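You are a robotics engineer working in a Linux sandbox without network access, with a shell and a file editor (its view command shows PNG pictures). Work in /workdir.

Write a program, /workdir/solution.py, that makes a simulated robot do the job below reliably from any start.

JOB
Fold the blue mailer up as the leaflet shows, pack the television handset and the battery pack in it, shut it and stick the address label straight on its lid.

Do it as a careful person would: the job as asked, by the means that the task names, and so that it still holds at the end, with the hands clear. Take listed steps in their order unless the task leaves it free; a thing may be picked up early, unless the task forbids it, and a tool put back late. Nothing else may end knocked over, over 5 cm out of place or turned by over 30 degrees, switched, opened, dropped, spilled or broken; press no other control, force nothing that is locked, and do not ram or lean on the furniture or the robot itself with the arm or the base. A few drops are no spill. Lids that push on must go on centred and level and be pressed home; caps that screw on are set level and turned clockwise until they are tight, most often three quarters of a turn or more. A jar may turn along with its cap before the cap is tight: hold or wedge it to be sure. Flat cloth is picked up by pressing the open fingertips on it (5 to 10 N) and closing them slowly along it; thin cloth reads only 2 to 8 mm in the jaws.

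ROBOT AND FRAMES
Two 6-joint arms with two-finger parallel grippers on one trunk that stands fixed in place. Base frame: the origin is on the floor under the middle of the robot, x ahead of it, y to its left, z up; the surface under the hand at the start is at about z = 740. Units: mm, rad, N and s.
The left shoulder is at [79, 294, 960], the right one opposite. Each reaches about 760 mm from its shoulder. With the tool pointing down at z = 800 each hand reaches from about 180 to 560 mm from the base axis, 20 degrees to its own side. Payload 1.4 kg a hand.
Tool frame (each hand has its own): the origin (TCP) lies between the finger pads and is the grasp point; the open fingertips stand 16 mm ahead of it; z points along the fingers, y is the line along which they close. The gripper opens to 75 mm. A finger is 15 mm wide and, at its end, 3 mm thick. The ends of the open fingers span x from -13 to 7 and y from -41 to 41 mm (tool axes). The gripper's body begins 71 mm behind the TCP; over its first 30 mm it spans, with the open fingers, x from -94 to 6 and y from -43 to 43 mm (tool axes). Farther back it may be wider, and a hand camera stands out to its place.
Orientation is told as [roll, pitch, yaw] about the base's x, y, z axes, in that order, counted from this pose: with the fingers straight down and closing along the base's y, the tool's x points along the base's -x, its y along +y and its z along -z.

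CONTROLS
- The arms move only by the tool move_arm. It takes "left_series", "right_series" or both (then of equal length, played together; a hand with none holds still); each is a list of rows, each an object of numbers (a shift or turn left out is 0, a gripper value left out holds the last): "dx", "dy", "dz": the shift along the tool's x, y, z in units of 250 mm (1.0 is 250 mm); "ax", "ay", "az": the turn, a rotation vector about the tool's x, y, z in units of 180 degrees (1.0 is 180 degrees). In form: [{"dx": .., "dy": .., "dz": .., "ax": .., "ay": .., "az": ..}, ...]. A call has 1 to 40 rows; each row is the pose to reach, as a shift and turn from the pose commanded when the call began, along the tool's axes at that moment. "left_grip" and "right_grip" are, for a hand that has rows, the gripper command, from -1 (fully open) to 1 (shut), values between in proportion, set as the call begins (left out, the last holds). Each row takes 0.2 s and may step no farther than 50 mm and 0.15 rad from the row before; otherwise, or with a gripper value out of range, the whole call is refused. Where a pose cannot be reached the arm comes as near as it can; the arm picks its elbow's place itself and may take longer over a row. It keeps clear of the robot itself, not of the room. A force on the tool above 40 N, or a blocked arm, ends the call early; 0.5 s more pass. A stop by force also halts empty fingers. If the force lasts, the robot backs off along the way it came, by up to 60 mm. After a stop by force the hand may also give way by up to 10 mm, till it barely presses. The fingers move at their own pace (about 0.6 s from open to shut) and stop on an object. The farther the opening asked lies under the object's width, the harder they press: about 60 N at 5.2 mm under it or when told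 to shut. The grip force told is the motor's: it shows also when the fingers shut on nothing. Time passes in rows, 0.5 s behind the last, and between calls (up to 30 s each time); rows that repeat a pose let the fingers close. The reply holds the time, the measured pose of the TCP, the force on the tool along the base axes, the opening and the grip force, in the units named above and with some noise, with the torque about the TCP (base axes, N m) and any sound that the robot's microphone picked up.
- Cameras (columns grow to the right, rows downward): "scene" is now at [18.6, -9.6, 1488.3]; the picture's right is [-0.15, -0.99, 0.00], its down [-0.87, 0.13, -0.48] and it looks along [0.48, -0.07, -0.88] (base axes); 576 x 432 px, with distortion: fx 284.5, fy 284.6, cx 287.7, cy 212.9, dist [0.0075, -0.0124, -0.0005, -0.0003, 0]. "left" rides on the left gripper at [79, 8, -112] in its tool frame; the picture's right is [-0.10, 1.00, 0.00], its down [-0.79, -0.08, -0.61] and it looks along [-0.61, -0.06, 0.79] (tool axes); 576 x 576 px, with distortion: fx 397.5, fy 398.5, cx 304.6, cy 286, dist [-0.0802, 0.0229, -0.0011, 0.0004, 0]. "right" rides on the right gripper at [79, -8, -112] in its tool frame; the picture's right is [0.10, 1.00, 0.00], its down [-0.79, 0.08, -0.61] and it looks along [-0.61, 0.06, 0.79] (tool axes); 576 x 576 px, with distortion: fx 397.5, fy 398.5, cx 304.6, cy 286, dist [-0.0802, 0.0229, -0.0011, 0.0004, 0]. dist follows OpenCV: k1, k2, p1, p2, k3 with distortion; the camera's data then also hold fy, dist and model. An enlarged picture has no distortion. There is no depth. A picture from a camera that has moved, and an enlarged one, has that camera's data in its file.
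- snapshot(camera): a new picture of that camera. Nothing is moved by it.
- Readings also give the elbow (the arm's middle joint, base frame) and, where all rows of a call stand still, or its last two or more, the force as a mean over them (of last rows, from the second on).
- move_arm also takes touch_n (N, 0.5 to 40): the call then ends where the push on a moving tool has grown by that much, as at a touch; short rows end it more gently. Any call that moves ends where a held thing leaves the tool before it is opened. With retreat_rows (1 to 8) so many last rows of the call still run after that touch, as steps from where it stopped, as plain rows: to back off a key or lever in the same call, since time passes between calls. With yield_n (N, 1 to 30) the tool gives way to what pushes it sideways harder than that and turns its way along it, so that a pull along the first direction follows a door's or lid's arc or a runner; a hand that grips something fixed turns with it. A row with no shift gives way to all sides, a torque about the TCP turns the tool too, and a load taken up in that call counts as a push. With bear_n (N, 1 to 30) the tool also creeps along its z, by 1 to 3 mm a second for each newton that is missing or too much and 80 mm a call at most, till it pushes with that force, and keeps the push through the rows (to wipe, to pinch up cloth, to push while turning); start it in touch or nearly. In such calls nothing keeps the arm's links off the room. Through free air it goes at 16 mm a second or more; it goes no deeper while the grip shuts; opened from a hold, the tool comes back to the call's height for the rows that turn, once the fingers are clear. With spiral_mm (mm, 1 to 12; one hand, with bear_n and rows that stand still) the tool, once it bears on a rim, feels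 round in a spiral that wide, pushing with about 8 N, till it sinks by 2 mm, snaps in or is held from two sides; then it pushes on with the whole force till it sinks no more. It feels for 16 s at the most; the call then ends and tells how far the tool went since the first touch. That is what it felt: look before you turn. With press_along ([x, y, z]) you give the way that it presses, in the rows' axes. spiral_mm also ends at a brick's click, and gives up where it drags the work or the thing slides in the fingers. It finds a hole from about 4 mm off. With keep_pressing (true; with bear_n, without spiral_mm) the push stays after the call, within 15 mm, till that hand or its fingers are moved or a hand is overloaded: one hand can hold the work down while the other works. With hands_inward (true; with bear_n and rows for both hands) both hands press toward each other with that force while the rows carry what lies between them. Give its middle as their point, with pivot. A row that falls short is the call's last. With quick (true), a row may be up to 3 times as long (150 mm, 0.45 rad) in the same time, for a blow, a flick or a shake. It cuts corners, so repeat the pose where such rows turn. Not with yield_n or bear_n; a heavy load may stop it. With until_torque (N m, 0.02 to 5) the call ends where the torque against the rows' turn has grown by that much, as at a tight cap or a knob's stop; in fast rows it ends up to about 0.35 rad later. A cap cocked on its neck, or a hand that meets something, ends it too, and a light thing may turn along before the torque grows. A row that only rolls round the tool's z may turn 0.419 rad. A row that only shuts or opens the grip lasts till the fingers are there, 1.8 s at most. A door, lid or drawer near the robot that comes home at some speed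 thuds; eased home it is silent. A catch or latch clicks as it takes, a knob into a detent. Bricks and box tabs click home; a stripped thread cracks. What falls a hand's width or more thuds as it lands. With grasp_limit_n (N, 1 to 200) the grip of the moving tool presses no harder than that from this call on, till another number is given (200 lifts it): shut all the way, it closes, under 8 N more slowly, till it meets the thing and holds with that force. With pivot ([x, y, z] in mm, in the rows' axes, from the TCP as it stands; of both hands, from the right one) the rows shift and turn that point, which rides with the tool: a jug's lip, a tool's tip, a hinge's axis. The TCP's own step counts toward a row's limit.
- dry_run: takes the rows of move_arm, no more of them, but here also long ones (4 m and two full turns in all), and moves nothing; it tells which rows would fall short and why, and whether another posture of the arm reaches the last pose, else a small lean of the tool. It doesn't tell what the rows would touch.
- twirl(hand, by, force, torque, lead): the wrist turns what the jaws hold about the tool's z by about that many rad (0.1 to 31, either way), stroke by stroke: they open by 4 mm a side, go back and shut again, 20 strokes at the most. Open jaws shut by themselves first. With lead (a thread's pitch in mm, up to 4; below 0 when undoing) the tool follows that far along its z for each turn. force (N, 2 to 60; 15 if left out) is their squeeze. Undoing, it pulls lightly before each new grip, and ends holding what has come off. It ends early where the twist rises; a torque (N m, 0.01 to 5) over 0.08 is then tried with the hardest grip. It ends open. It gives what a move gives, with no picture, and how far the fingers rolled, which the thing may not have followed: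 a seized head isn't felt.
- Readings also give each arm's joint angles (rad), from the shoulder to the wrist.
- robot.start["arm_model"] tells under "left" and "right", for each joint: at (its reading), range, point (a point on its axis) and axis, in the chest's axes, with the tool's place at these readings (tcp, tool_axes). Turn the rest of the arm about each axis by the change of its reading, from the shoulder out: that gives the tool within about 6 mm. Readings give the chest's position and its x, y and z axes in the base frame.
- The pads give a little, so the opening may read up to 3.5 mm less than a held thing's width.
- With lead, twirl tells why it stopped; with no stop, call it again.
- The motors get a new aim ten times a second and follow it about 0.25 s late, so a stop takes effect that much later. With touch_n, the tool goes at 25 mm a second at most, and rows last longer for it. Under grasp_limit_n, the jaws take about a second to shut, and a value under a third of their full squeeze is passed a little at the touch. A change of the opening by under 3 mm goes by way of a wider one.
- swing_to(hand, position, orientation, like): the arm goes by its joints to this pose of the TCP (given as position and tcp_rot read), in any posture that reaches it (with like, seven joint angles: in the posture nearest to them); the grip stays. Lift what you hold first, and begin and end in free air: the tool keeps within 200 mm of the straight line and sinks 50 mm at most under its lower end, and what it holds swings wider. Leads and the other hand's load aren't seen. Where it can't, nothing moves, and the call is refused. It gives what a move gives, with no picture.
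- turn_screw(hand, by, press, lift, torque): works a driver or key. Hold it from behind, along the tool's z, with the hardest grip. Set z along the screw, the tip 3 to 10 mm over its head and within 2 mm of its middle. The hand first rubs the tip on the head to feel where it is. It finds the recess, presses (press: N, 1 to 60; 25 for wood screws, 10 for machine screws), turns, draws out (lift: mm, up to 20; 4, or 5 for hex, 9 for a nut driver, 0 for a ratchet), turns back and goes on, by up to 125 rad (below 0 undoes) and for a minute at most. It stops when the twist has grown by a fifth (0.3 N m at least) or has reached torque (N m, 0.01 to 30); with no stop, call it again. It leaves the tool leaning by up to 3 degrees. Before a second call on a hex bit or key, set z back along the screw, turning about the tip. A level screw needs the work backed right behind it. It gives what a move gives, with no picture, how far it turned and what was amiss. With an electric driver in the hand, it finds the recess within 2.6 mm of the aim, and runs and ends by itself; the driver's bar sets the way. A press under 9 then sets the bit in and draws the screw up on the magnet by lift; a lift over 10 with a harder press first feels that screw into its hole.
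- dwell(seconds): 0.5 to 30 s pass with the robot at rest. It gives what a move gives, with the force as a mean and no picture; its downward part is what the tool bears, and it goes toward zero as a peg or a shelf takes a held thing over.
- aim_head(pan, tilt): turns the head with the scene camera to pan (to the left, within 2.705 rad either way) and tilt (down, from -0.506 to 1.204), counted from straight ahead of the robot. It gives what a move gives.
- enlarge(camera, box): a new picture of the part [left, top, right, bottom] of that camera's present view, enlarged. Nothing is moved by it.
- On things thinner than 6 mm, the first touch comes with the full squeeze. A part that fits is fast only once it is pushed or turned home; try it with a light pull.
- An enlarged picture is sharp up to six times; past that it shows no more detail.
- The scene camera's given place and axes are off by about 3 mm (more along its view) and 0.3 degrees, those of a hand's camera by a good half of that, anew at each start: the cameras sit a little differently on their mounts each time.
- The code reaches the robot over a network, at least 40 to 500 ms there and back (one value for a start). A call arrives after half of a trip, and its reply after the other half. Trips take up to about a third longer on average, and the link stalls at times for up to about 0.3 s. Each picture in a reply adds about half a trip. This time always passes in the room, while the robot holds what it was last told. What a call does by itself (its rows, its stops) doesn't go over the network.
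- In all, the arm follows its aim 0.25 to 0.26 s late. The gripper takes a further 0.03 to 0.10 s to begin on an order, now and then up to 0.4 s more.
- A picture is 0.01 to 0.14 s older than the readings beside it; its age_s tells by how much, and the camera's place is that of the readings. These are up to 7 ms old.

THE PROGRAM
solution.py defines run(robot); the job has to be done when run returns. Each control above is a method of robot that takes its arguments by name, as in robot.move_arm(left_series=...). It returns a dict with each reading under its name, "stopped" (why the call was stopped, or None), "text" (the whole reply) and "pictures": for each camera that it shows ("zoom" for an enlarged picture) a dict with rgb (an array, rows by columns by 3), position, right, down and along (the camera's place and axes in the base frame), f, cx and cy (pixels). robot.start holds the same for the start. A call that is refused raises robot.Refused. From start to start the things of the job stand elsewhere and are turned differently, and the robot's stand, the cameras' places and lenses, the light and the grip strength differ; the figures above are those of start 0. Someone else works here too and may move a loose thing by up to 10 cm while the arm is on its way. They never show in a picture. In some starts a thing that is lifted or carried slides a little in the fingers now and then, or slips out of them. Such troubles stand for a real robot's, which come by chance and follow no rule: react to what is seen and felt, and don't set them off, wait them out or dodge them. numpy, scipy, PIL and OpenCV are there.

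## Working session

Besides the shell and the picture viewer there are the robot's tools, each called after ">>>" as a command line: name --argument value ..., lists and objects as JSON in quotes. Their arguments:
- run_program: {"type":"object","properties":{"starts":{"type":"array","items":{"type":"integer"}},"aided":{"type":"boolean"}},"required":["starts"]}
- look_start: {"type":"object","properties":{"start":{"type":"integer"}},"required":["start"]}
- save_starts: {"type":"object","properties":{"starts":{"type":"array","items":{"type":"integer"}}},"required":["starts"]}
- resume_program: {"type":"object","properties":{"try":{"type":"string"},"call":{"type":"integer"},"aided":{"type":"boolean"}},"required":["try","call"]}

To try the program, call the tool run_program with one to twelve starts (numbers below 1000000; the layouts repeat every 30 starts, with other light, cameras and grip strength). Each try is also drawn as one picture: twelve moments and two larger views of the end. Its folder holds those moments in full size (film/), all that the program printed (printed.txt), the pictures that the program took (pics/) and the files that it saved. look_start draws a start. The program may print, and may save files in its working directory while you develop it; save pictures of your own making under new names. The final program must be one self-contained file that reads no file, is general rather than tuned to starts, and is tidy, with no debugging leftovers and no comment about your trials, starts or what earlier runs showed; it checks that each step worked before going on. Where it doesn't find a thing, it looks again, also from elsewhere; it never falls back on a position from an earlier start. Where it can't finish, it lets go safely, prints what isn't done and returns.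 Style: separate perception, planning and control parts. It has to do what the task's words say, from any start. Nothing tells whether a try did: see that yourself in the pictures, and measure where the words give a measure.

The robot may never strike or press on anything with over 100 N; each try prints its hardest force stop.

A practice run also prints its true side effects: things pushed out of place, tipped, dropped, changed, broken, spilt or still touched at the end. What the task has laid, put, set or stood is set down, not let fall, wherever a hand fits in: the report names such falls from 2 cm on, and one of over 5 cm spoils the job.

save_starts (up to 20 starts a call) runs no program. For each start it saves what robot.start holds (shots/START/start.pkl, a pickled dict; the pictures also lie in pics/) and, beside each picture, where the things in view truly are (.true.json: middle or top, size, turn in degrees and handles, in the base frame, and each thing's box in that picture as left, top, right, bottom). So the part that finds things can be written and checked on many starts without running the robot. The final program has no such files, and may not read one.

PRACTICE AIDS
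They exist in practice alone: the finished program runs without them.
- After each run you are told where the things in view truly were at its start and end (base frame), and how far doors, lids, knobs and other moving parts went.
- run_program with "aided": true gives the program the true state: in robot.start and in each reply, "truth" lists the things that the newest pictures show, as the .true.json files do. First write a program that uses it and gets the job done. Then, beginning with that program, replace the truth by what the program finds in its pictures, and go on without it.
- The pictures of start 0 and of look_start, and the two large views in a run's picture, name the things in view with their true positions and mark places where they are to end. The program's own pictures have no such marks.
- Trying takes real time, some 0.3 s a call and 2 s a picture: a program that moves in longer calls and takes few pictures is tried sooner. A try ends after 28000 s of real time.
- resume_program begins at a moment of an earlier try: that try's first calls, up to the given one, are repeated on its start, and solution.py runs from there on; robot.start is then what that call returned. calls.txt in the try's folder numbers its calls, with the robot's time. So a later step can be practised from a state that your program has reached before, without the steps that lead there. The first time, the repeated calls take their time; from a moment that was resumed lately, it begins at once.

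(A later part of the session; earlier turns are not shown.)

```bash
cd /workdir; for s in 20 24 28 21 23; do echo == $s; ls runs/089_start$s/pics | grep png | tr '\n' ' '; echo; done
```

```text
== 20
000_left.png 000_right.png 000_scene.png 003_scene.png 004_zoom.png 006_right.png 007_left.png 010_right.png 011_left.png 013_right.png 014_left.png 017_zoom.png 019_zoom.png 021_zoom.png 024_left.png 026_left.png 036_scene.png 037_zoom.png 038_scene.png 047_scene.png 048_zoom.png 049_scene.png 057_scene.png 058_zoom.png 060_scene.png 061_zoom.png 063_right.png 064_left.png 068_right.png 069_left.png 071_right.png 072_left.png 075_right.png 076_left.png 078_zoom.png 091_zoom.png 092_right.png 093_left.png 105_zoom.png 106_right.png 107_left.png 123_zoom.png 124_right.png 125_left.png 128_zoom.png 129_right.png 130_left.png 132_zoom.png 133_right.png 134_left.png 142_zoom.png 143_right.png 144_left.png 147_zoom.png 148_right.png 149_left.png 157_zoom.png 158_right.png 159_left.png 161_zoom.png 162_right.png 163_left.png 171_zoom.png 172_right.png 173_left.png 175_zoom.png 176_right.png 177_left.png 185_zoom.png 186_right.png 187_left.png 189_zoom.png 190_right.png 191_left.png 199_zoom.png 200_right.png 201_left.png 203_zoom.png 204_right.png 205_left.png 
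== 24
000_left.png 000_right.png 000_scene.png 003_scene.png 004_zoom.png 006_right.png 007_left.png 010_right.png 011_left.png 013_right.png 014_left.png 017_zoom.png 019_zoom.png 021_zoom.png 024_left.png 026_left.png 036_left.png 038_left.png 048_scene.png 049_zoom.png 050_scene.png 061_scene.png 062_zoom.png 063_scene.png 076_scene.png 077_zoom.png 079_scene.png 080_zoom.png 082_right.png 083_left.png 086_right.png 087_left.png 089_right.png 090_left.png 093_right.png 094_left.png 096_zoom.png 108_zoom.png 109_right.png 110_left.png 126_zoom.png 127_right.png 128_left.png 131_zoom.png 132_right.png 133_left.png 135_zoom.png 136_right.png 137_left.png 145_zoom.png 146_right.png 147_left.png 149_zoom.png 150_right.png 151_left.png 159_zoom.png 160_right.png 161_left.png 169_zoom.png 170_right.png 171_left.png 173_zoom.png 174_right.png 175_left.png 183_zoom.png 184_right.png 185_left.png 189_zoom.png 190_right.png 191_left.png 196_zoom.png 197_right.png 198_left.png 
== 28
000_left.png 000_right.png 000_scene.png 003_scene.png 004_zoom.png 006_right.png 007_left.png 010_right.png 011_left.png 013_right.png 014_left.png 017_zoom.png 019_zoom.png 022_zoom.png 024_left.png 027_left.png 036_left.png 039_left.png 048_scene.png 049_zoom.png 050_scene.png 063_scene.png 064_zoom.png 065_scene.png 078_scene.png 079_zoom.png 080_scene.png 095_scene.png 096_zoom.png 097_scene.png 106_scene.png 107_zoom.png 108_scene.png 116_scene.png 117_zoom.png 119_scene.png 120_zoom.png 122_right.png 123_left.png 126_right.png 127_left.png 129_right.png 130_left.png 132_right.png 133_left.png 136_zoom.png 147_zoom.png 148_right.png 149_left.png 165_zoom.png 166_right.png 167_left.png 169_zoom.png 170_right.png 171_left.png 173_zoom.png 174_right.png 175_left.png 180_zoom.png 181_right.png 182_left.png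 184_zoom.png 185_right.png 186_left.png 189_zoom.png 190_right.png 191_left.png 195_zoom.png 196_right.png 197_left.png 199_zoom.png 200_right.png 201_left.png 204_zoom.png 205_right.png 206_left.png 210_zoom.png 211_right.png 212_left.png 214_zoom.png 215_right.png 216_left.png 219_zoom.png 220_right.png 221_left.png 225_zoom.png 226_right.png 227_left.png 229_zoom.png 230_right.png 231_left.png 234_zoom.png 235_right.png 236_left.png 
== 21
000_left.png 000_right.png 000_scene.png 003_scene.png 004_zoom.png 006_right.png 007_left.png 010_right.png 011_left.png 013_right.png 014_left.png 016_zoom.png 019_zoom.png 021_zoom.png 023_left.png 026_left.png 
== 23
000_left.png 000_right.png 000_scene.png 003_scene.png 004_zoom.png 006_right.png 007_left.png 010_right.png 011_left.png 013_right.png 014_left.png 016_zoom.png 019_zoom.png 021_zoom.png 026_zoom.png 028_zoom.png 033_zoom.png 035_zoom.png 040_zoom.png 042_zoom.png 047_zoom.png 049_zoom.png 
```

View /workdir/runs/089_start20/film.png

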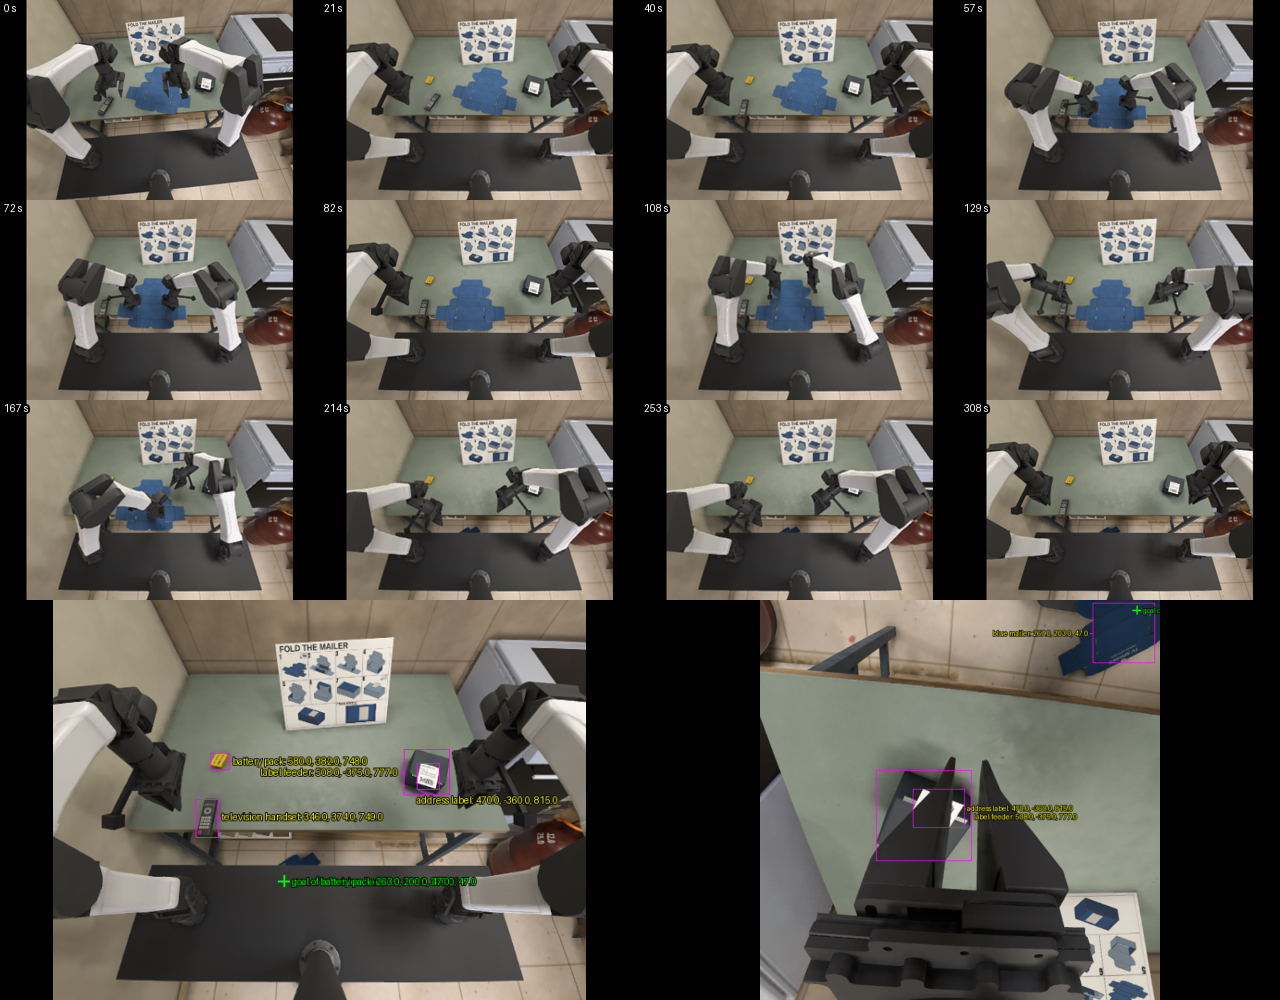

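>>> save_starts --starts '[20,21,22,23,24,25,26,27,28,29]'

```text
shots/20: start.pkl, pics/000_scene.true.json, pics/000_right.true.json, pics/000_left.true.json
shots/21: start.pkl, pics/000_scene.true.json, pics/000_right.true.json, pics/000_left.true.json
shots/22: start.pkl, pics/000_scene.true.json, pics/000_right.true.json, pics/000_left.true.json
shots/23: start.pkl, pics/000_scene.true.json, pics/000_right.true.json, pics/000_left.true.json
shots/24: start.pkl, pics/000_scene.true.json, pics/000_right.true.json, pics/000_left.true.json
shots/25: start.pkl, pics/000_scene.true.json, pics/000_right.true.json, pics/000_left.true.json
shots/26: start.pkl, pics/000_scene.true.json, pics/000_right.true.json, pics/000_left.true.json
shots/27: start.pkl, pics/000_scene.true.json, pics/000_right.true.json, pics/000_left.true.json
shots/28: start.pkl, pics/000_scene.true.json, pics/000_right.true.json, pics/000_left.true.json
shots/29: start.pkl, pics/000_scene.true.json, pics/000_right.true.json, pics/000_left.true.json
```

```bash
cd /workdir; ls; ls runs | tail -15; wc -l src/*.py; ls runs/089_start20
```

```text
bak
dev
pics
runs
shots
solution.py
src
start0
088_start73
088_start77
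088_start93
089_start20
089_start21
089_start22
089_start23
089_start24
089_start25
089_start26
089_start27
089_start28
089_start29
089_start78
089_start90
   207 src/a_geometry.py
   278 src/b_perception.py
   160 src/b_things.py
   237 src/b_tray.py
   499 src/c_planning.py
   271 src/d_control.py
   175 src/e_job.py
   251 src/f_walls.py
   225 src/g_pack.py
    68 src/h_label.py
   218 src/i_run.py
  2589 total
calls.txt
film
film.png
pics
printed.txt
solution.py
```

View /workdir/runs/089_start20/film.png

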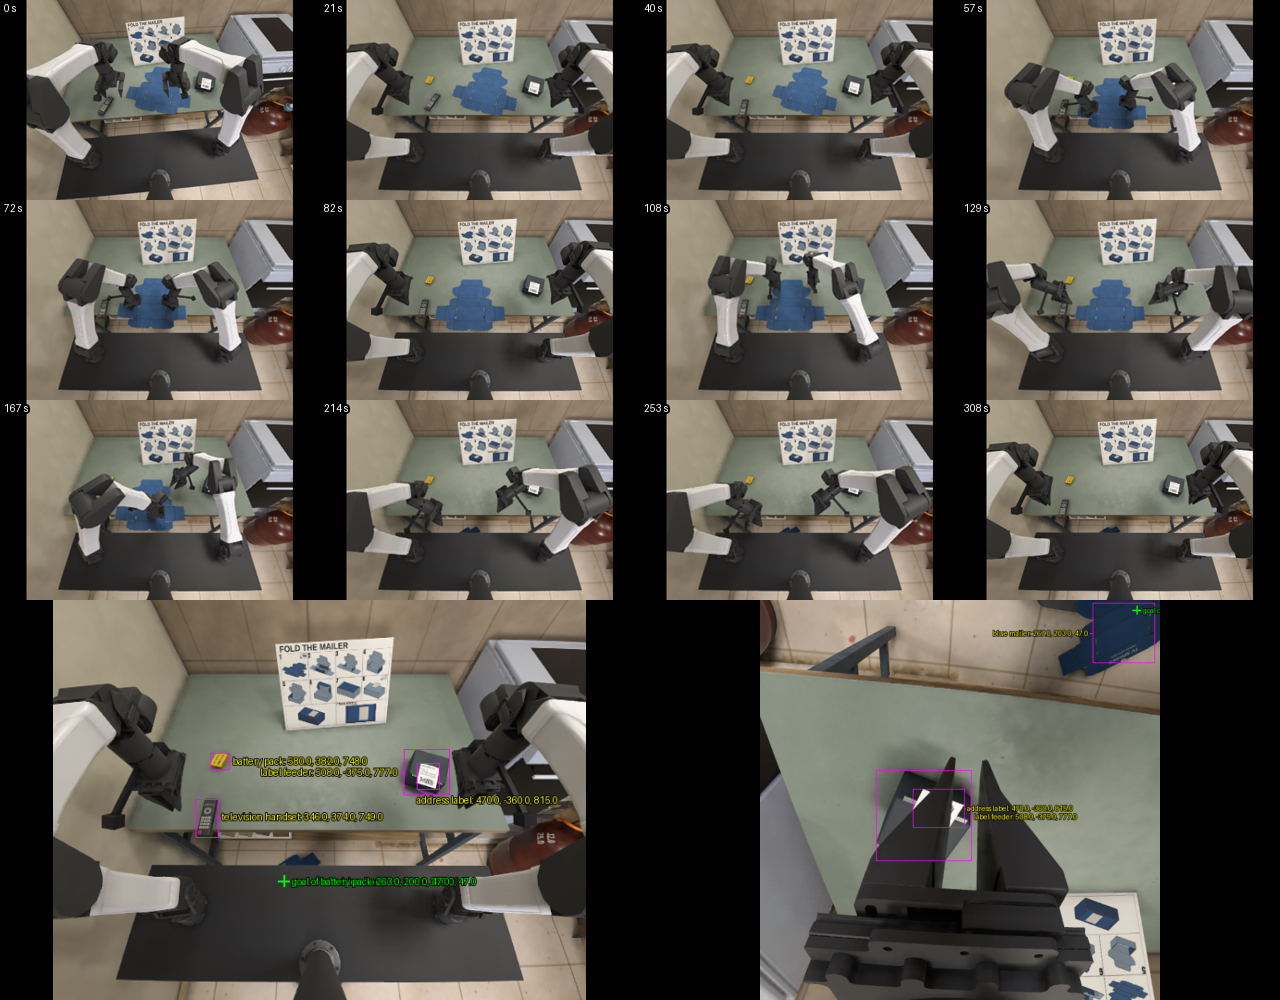

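```bash
cd /workdir; cat src/a_geometry.py src/b_perception.py
```

```text
"""Fold the blue mailer, pack the handset and the battery pack, shut it and label it.

Lengths are in mm, forces in N and angles in degrees unless a name says otherwise.
The mailer's frame has u along its long side (to the right when the lid points away
from the robot), v toward the lid and w up from the table.
"""
import re
from collections import Counter, namedtuple
from contextlib import suppress
from copy import copy
from dataclasses import dataclass, field, replace
from functools import partial

import cv2
import numpy as np
from scipy import ndimage, sparse
from scipy.optimize import least_squares
from scipy.sparse.csgraph import dijkstra
from scipy.spatial.transform import Rotation


class Setback(Exception):
    """A step did not work; it may be tried again."""


class Slip(Setback):
    """What the fingers held has left them."""


# ======================================================================================
# Geometry: frames, the mailer's panels and the arms
# ======================================================================================

TABLE = 740.0
CARD = 2.2
LEFT, RIGHT = -1, 1
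SIDES = (RIGHT, LEFT)
HAND_NAME = {LEFT: "left", RIGHT: "right"}
U, V, UP = np.eye(3)
TOOL_DOWN = np.diag([-1.0, 1.0, -1.0])


def vec(*values):
    return np.array(values, float)


def unit(v):
    return v / np.linalg.norm(v, axis=-1, keepdims=True)


def rotation(rotvec):
    """Rotation matrix of a rotation vector in rad."""
    angle = np.sqrt(np.dot(rotvec, rotvec))
    if angle < 1e-12:
        return np.eye(3)
    x, y, z = np.asarray(rotvec) / angle
    cross = np.array([[0, -z, y], [z, 0, -x], [-y, x, 0]])
    return np.eye(3) + np.sin(angle) * cross + (1 - np.cos(angle)) * cross @ cross


def rotvec(matrix):
    return Rotation.from_matrix(matrix).as_rotvec()


def turn(axis, degrees):
    return rotation(np.radians(degrees) * axis)


def cos(degrees):
    return np.cos(np.radians(degrees))


def sin(degrees):
    return np.sin(np.radians(degrees))


def wrap(degrees, period=360.0):
    return (degrees + period / 2) % period - period / 2


@dataclass
class Place:
    """Where a thing lies on the table."""
    x: float
    y: float
    yaw: float

    @property
    def axes(self):
        return turn(UP, self.yaw)

    @property
    def origin(self):
        return vec(self.x, self.y, TABLE)

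    def world(self, points):
        return np.asarray(points, float) @ self.axes.T + self.origin

    def local(self, points):
        return (points - self.origin) @ self.axes

    def distance(self, other):
        return np.hypot(self.x - other.x, self.y - other.y)


Panel = namedtuple("Panel", "parent hinge axis outline")


def _panels():
    """The blank's panels, parents first, with their outlines as it lies flat."""
    panels = {}

    def add(name, parent, hinge, axis, outline):
        flat = np.array([(u, v, CARD / 2) for u, v in outline], float)
        if np.cross(flat, np.roll(flat, -1, 0))[:, 2].sum() < 0:
            flat = flat[::-1]
        panels[name] = Panel(parent, vec(*hinge, CARD / 2), axis, flat)

    def across(half):
        return half + [(-u, v) for u, v in half[::-1]]

    def along(side, half):
        return [(side * u, v) for u, v in half + [(u, -v) for u, v in half[::-1]]]

    add("base", None, (0, 0), U, across([(98.3, -54), (98.3, 54)]))
    add("front", "base", (0, -54), -U, across([(95, -54), (95, -114.5), (10.3, -114.5)]))
    add("back", "base", (0, 54), U, across([(95, 54), (95, 115.2)]))
    add("lid", "back", (0, 115.2), U, across([(87, 115.2), (87, 220)]))
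    corner = [(62 + 20 * cos(a), 253.3 + 20 * sin(a)) for a in (0, 30, 60, 90)]
    add("flap", "lid", (0, 220), U, across([(82, 220)] + corner))
    ear = [(95, 56.8), (141.5, 56.8), (144.2, 59.5), (144.2, 97), (119.5, 110.5), (95, 112.3)]
    wing = [(87, 117.3), (97, 119.5), (107, 124.5), (117, 133), (126, 143.5), (133, 153.5),
            (138.5, 163), (138.5, 194), (87, 211.5)]
    for s in SIDES:
        add(("front ear", s), "front", (95 * s, 0), -s * V, [(s * u, -v) for u, v in ear])
        add(("back ear", s), "back", (95 * s, 0), -s * V, [(s * u, v) for u, v in ear])
        add(("wing", s), "lid", (87 * s, 0), -s * V, [(s * u, v) for u, v in wing])
        add(("outer", s), "base", (98.3 * s, 0), -s * V, along(s, [(98.3, 55), (159.3, 55)]))
        add(("top", s), ("outer", s), (159.3 * s, 0), -s * V, along(s, [(159.3, 52), (166, 51.6)]))
        add(("inner", s), ("top", s), (166 * s, 0), -s * V, along(s, [(166, 51.6), (224.5, 48.3)]))
    return panels


PANELS = _panels()


def panel_frames(angles):
    """For each panel the rotation and shift that take its flat points to the folded ones."""
    frames = {"base": (np.eye(3), np.zeros(3))}
    for name, panel in PANELS.items():
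        if panel.parent is not None:
            axes, shift = frames[panel.parent]
            fold = turn(panel.axis, angles.get(name, 0.0))
            frames[name] = axes @ fold, shift + axes @ (panel.hinge - fold @ panel.hinge)
    return frames


def folded(angles, name, point):
    """Where a point (u, v, w) of the flat blank, on the given panel, is after folding."""
    axes, shift = panel_frames(angles)[name]
    return axes @ np.asarray(point, float) + shift


class Arm:
    """Kinematics of one arm's six moving joints (rad), from the robot's own model."""
    MOVING = [0, 1, 3, 4, 5, 6]
    ELBOW = 2               # among the moving joints

    def __init__(self, model, chest):
        self.home = np.array(model["at"])[self.MOVING]
        self.low, self.high = np.array(model["range"])[self.MOVING].T
        self.low[self.ELBOW] = 0.35
        self.points = np.array(model["point"])[self.MOVING] + chest
        self.axes = unit(np.array(model["axis"])[self.MOVING])
        self.tcp = np.array(model["tcp"]) + chest
        self.tool = Rotation.from_matrix(np.array(model["tool_axes"]).T).as_matrix()

    def chain(self, q):
        """The TCP, the tool's axes, and a point on each joint's axis with that axis."""
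        total, shift, points, axes = np.eye(3), np.zeros(3), [], []
        for point, axis, angle in zip(self.points, self.axes, q - self.home):
            points.append(total @ point + shift)
            axes.append(total @ axis)
            step = rotation(axis * angle)
            shift = shift + total @ (point - step @ point)
            total = total @ step
        return total @ self.tcp + shift, total @ self.tool, np.array(points), np.array(axes)

    def pose(self, q):
        return self.chain(q)[:2]

    def jacobian(self, q, at):
        tcp, tool, points, axes = self.chain(q)
        return np.vstack([np.cross(axes, tcp + tool @ at - points).T, axes.T])

    def solve(self, tcp, tool, q):
        """The joint angles near q that reach a pose, and what is left of the error."""
        weights = vec(1, 1, 1, 200, 200, 200)
        for _ in range(40):
            now, now_tool, points, axes = self.chain(q)
            error = np.r_[tcp - now, rotvec(tool @ now_tool.T)] * weights
            if np.abs(error).max() < 0.03:
                break
            jacobian = np.vstack([np.cross(axes, now - points).T, axes.T]) * weights[:, None]
            step = np.linalg.solve(jacobian.T @ jacobian + 25 * np.eye(6), jacobian.T @ error)
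            q = np.clip(q + step * min(1, 0.5 / np.abs(step).max()), self.low, self.high)
        return q, np.abs(error).max()


# ======================================================================================
# Perception: pictures, the flat blank and the calibration of the hands against it
# ======================================================================================

CARD_TINT = 0.75            # log(blue / red) of the card, over that of the table


class Picture:
    """A picture with its camera's lens and place, and its colours measured against the table's."""

    def __init__(self, data):
        self.rgb = cv2.GaussianBlur(data["rgb"].astype(np.float32), (0, 0), 0.7)
        self.position = vec(*data["position"])
        self.axes = Rotation.from_matrix(
            np.column_stack([data["right"], data["down"], data["along"]])).as_matrix()
        self.focal = vec(data["f"], data.get("fy", data["f"]))
        self.centre = vec(data["cx"], data["cy"])
        self.distortion = data.get("dist", np.zeros(5))
        self.size = vec(*self.rgb.shape[1::-1])
        self.reading = None
        self.hands = []             # the TCP, axes and opening of each
        red, green, blue = np.log(self.rgb + 6).transpose(2, 0, 1)
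        layers = np.dstack([blue - red, 2 * green - red - blue, self.rgb.sum(2)])
        table = self._table_colour(layers)
        self.blue = (layers[..., 0] - table[0]) / CARD_TINT
        self.green = layers[..., 1] - table[1]
        self.light = layers[..., 2] / table[2]

    def _table_colour(self, layers):
        """The colour that the greener of the plain pixels on the table top have."""
        x, y = np.mgrid[270:640:4.0, -560:460:4.0]
        seen = self.sample(layers, self.project(np.stack([x, y, x * 0 + TABLE], -1))).reshape(-1, 3)
        plain = seen[(np.abs(seen[:, 0]) < 0.3) & (seen[:, 2] > 150) & (seen[:, 1] > 0.05)]
        if len(plain) < 30:
            return vec(0, 0.14, np.percentile(layers[..., 2], 80))
        return np.median(plain[plain[:, 1] >= np.percentile(plain[:, 1], 25)], 0)

    def moved(self, change):
        """The same picture with its camera shifted and turned (mm, rad)."""
        other = copy(self)
        other.position = self.position + change[:3]
        other.axes = rotation(change[3:]) @ self.axes
        return other

    def project(self, points):
        local = (points - self.position) @ self.axes
        flat = np.clip(local[..., :2] / np.maximum(local[..., 2:], 1), -1.3, 1.3)
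        k1, k2, p1, p2, k3 = self.distortion
        x, y = flat[..., 0], flat[..., 1]
        r2 = x * x + y * y
        gain = 1 + r2 * (k1 + r2 * (k2 + r2 * k3))
        bent = np.stack([x * gain + 2 * p1 * x * y + p2 * (r2 + 2 * x * x),
                         y * gain + 2 * p2 * x * y + p1 * (r2 + 2 * y * y)], -1)
        return bent * self.focal + self.centre

    def sample(self, layer, pixels):
        """A layer's values at pixels; not a number outside the picture."""
        pixels = pixels.astype(np.float32)
        return cv2.remap(layer, pixels[..., 0], pixels[..., 1], cv2.INTER_LINEAR,
                         borderMode=cv2.BORDER_CONSTANT, borderValue=np.nan)

    def hand_mask(self):
        """The pixels that the hands may cover."""
        finger = ((8, -1, 18), (8, 6, 18), (-13, 6, 18), (-13, -1, 18), (12, 18, -42),
                  (22, -1, -66), (22, 33, -66), (-25, 33, -66), (-25, -1, -66))
        body = [(x, y, z) for x in (-95, 25) for y in (-65, 65) for z in (-64, -110, -190)]
        mask = np.zeros(self.light.shape, np.float32)
        for tcp, axes, gap in self.hands:
            for part in [body] + [[(x, side * (gap / 2 + y), z) for x, y, z in finger] for side in SIDES]:
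                points = tcp + np.array(part) @ axes.T
                points = points[(points - self.position) @ self.axes[:, 2] > 20]
                if len(points):
                    cv2.fillConvexPoly(mask, cv2.convexHull(self.project(points).astype(np.int32)), 1)
        return mask


class TopView:
    """A picture laid out on a level plane: rows run along x and columns along y."""

    def __init__(self, picture, height, cell, low=(100, -680), high=(860, 680)):
        self.low, self.cell = vec(*low), cell
        x, y = np.meshgrid(np.arange(low[0], high[0], cell), np.arange(low[1], high[1], cell),
                           indexing="ij")
        self.points = np.stack([x, y, np.full(x.shape, TABLE + height)], -1)
        pixels = picture.project(self.points)
        self.blue, self.green, self.light = (
            picture.sample(layer, pixels) for layer in (picture.blue, picture.green, picture.light))
        self.card = self.blue > 0.5
        self.table = (np.abs(self.blue) < 0.2) & (self.green > -0.08) & (self.light > 0.5)


def blank_mask(yaw, cell, radius):
    """The flat blank turned by a yaw, on a square grid round the middle of its base."""
    mask = np.zeros((2 * radius + 1,) * 2, np.uint8)
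    for panel in PANELS.values():
        corners = (panel.outline @ turn(UP, yaw).T)[:, 1::-1] / cell + radius
        cv2.fillPoly(mask, [np.round(corners * 16).astype(np.int32)], 1, shift=4)
    return mask


def match_blank(picture, near=None):
    """A coarse place of the flat blank, anywhere or near a given one; None if there is none."""
    cell, radius = 5.0, 62
    view = TopView(picture, CARD, cell)
    evidence = np.pad(view.card.astype(np.float32) - view.table, radius)
    allowed = np.ones(view.card.shape, bool)
    yaws = np.arange(-180, 180, 3.0)
    if near:
        allowed = np.linalg.norm(view.points - near.origin, axis=-1) < 70
        yaws = near.yaw + np.arange(-12, 13, 3.0)
    best, place = 0.0, None
    for yaw in yaws:
        mask = blank_mask(yaw, cell, radius).astype(np.float32)
        template = 3 * mask - 2 * cv2.dilate(mask, np.ones((7, 7)))
        score = cv2.matchTemplate(evidence, template, cv2.TM_CCORR) * allowed / mask.sum()
        if score.max() > best:
            best, place = score.max(), Place(*view.points.reshape(-1, 3)[score.argmax(), :2], yaw)
    return place if best > (0.15 if near else 0.6) else None


def _rim():
    """Points along the flat blank's outer edge, and the directions away from the card."""
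    mask = cv2.morphologyEx(blank_mask(0, 1.0, 300), cv2.MORPH_CLOSE, np.ones((7, 7)))
    points, normals = [], []
    for panel in PANELS.values():
        for a, b in zip(panel.outline, np.roll(panel.outline, -1, 0)):
            count = int(np.linalg.norm(b - a) / 6)
            normal = np.cross(unit(b - a), UP)
            for point in (a + (b - a) * (i + 0.5) / count for i in range(count)):
                u, v = (point + 5 * normal)[:2].round().astype(int) + 300
                at_tab = abs(point[0]) > 224 and 15 < abs(point[1]) < 41
                at_notch = abs(point[0]) < 12 and point[1] < 0
                if not (mask[u, v] or at_tab or at_notch):
                    points.append(point)
                    normals.append(normal)
    return np.array(points), np.array(normals)


RIM_POINTS, RIM_NORMALS = _rim()


def find_rim(picture, place, reach):
    """Where the picture steps from card to table, across the rim and within `reach` px of it."""
    points = place.world(RIM_POINTS)
    pixels = picture.project(points)
    normals = unit(picture.project(place.world(RIM_POINTS + RIM_NORMALS)) - pixels + 1e-9)
    steps = np.arange(-reach - 4, reach + 4.1, 0.5)
    lines = pixels[:, None] + steps[:, None] * normals[:, None]
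    blue, light = picture.sample(picture.blue, lines), picture.sample(picture.light, lines)
    valid = (blue[:, :-16] > 0.6) & (blue[:, 16:] < 0.35) & (light[:, 16:] > 0.55)
    fall = np.where(valid, blue[:, 6:-10] - blue[:, 10:-6], 0)
    found = fall.max(1) > 0.2
    near_peak = np.abs(np.arange(fall.shape[1]) - fall.argmax(1)[:, None]) <= 3
    weights = (np.maximum(fall, 0) * near_peak)[found]
    shifts = weights @ steps[8:-8] / weights.sum(1)
    return points[found], pixels[found] + shifts[:, None] * normals[found], normals[found]


def fit_blank(picture, place):
    """The place of the flat blank, refined from a coarse one; None if it does not fit."""
    for reach in (14, 7, 3):
        points, targets, normals = find_rim(picture, place, reach)
        if len(points) < 60:
            return None
        local = place.local(points)
        fit = least_squares(
            lambda p: ((picture.project(Place(*p).world(local)) - targets) * normals).sum(1),
            vec(place.x, place.y, place.yaw), loss="soft_l1", f_scale=1.0)
        place = Place(*fit.x)
    return place


Sighting = namedtuple("Sighting", "place position axes spread")


def sight_blank(picture, guess):
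    """The camera's pose against the flat blank, as if that lay exactly at the guess."""
    coarse = match_blank(picture, guess)
    if coarse is None:
        return None
    twist = np.radians(guess.yaw - coarse.yaw) * UP
    change = np.r_[guess.world(coarse.local(picture.position)) - picture.position, twist]
    scale = vec(1, 1, 1, 0.004, 0.004, 0.004)

    def misfit(trial):
        off = ((picture.moved(trial).project(points) - targets) * normals).sum(1)
        return np.r_[off, trial / scale / 40]

    for reach in (30, 18, 10, 5, 3):
        points, targets, normals = find_rim(picture.moved(change), guess, reach)
        if len(points) < 30:
            return None
        fit = least_squares(misfit, change, loss="soft_l1" if reach > 10 else "cauchy",
                            f_scale=max(0.7, reach / 8), x_scale=scale)
        change = fit.x
    if np.median(np.abs(fit.fun)) > 0.8:
        return None
    seen = picture.moved(change)
    return Sighting(guess, seen.position, seen.axes, 2 * np.linalg.inv(fit.jac.T @ fit.jac))


class Calibration:
    """How far the joints and the cameras' mounts are off, from sightings of the flat blank."""
    SCENE = 0
    MOUNT = {SCENE: slice(0, 6), RIGHT: slice(6, 12), LEFT: slice(12, 18)}
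    JOINTS = {RIGHT: slice(18, 24), LEFT: slice(24, 30)}
    PRIOR = np.r_[2.5, 2.5, 4, [0.004] * 3, [1.2, 1.2, 1.8, 0.002, 0.002, 0.002] * 2,
                  [0.015, 0.015, 0.015, 0.06, 0.06, 0.06] * 2]
    NOISE = {SCENE: vec(0.3, 0.3, 0.3, 3e-4, 3e-4, 3e-4),
             RIGHT: vec(1, 1, 1, 0.005, 0.005, 0.005), LEFT: vec(1, 1, 1, 0.005, 0.005, 0.005)}

    def __init__(self, hands, pictures):
        self.hands = hands
        self.mounts = {}
        for side, hand in hands.items():
            picture = Picture(pictures[hand.name])
            self.mounts[side] = (hand.read_axes.T @ (picture.position - hand.read_tcp),
                                 hand.read_axes.T @ picture.axes)
        self.values = np.zeros(30)
        self.places = []
        self.sightings = []

    def reading(self, camera, picture):
        """What the robot says of a camera's pose: the pose itself, or its arm's joints."""
        if camera == self.SCENE:
            return picture.position, picture.axes
        (shift, mount), hand = self.mounts[camera], self.hands[camera]
        axes = picture.axes @ mount.T
        return hand.arm.solve(picture.position - axes @ shift, axes, hand.joints)[0]

    def pose(self, camera, reading, values):
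        if camera == self.SCENE:
            position, axes = reading
        else:
            tcp, tool_axes = self.hands[camera].arm.pose(reading + values[self.JOINTS[camera]])
            shift, mount = self.mounts[camera]
            position, axes = tcp + tool_axes @ shift, tool_axes @ mount
        error = values[self.MOUNT[camera]]
        return position + axes @ error[:3], axes @ rotation(error[3:])

    def picture(self, camera, data):
        """A picture with its camera's pose corrected."""
        picture = Picture(data)
        picture.reading = self.reading(camera, picture)
        picture.position, picture.axes = self.pose(camera, picture.reading, self.values)
        return picture

    def learn(self, place, pictures):
        """Take in pictures of the blank lying near one place; tell how many each camera gave."""
        counts = dict.fromkeys(self.MOUNT, 0)
        for camera, picture in pictures:
            sighting = sight_blank(picture, place)
            if sighting:
                spread = sighting.spread + np.diag(self.NOISE[camera] ** 2)
                whiten = np.linalg.inv(np.linalg.cholesky(spread))
                self.sightings.append((len(self.places), camera, picture.reading, sighting, whiten))
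                counts[camera] += 1
        self.places.append(vec(place.x, place.y, place.yaw))
        fit = least_squares(self._misfit, np.r_[self.values, np.ravel(self.places)],
                            loss="soft_l1", f_scale=2.0,
                            x_scale=np.r_[self.PRIOR, np.ones(3 * len(self.places))])
        self.values, self.places = fit.x[:30], list(fit.x[30:].reshape(-1, 3))
        for side, hand in self.hands.items():
            hand.recalibrate(self.values[self.JOINTS[side]])
        log("calibration", counts, np.degrees(self.values[18:]), self.values[:18] / self.PRIOR[:18], "rms", np.sqrt((fit.fun[:-30 - 3 * len(self.places)].reshape(-1, 6) ** 2).mean(1)), self.places)  # DEV
        return counts

    def _misfit(self, unknowns):
        values, places, rows = unknowns[:30], unknowns[30:].reshape(-1, 3), []
        for index, camera, reading, seen, whiten in self.sightings:
            place = Place(*places[index])
            position, axes = self.pose(camera, reading, values)
            back = seen.place.axes @ place.axes.T
            rows.append(whiten @ np.r_[seen.place.world(place.local(position)) - seen.position,
                                       rotvec(back @ axes @ seen.axes.T)])
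        return np.r_[np.ravel(rows), values / self.PRIOR, np.ravel(places - self.places) / 30]
```

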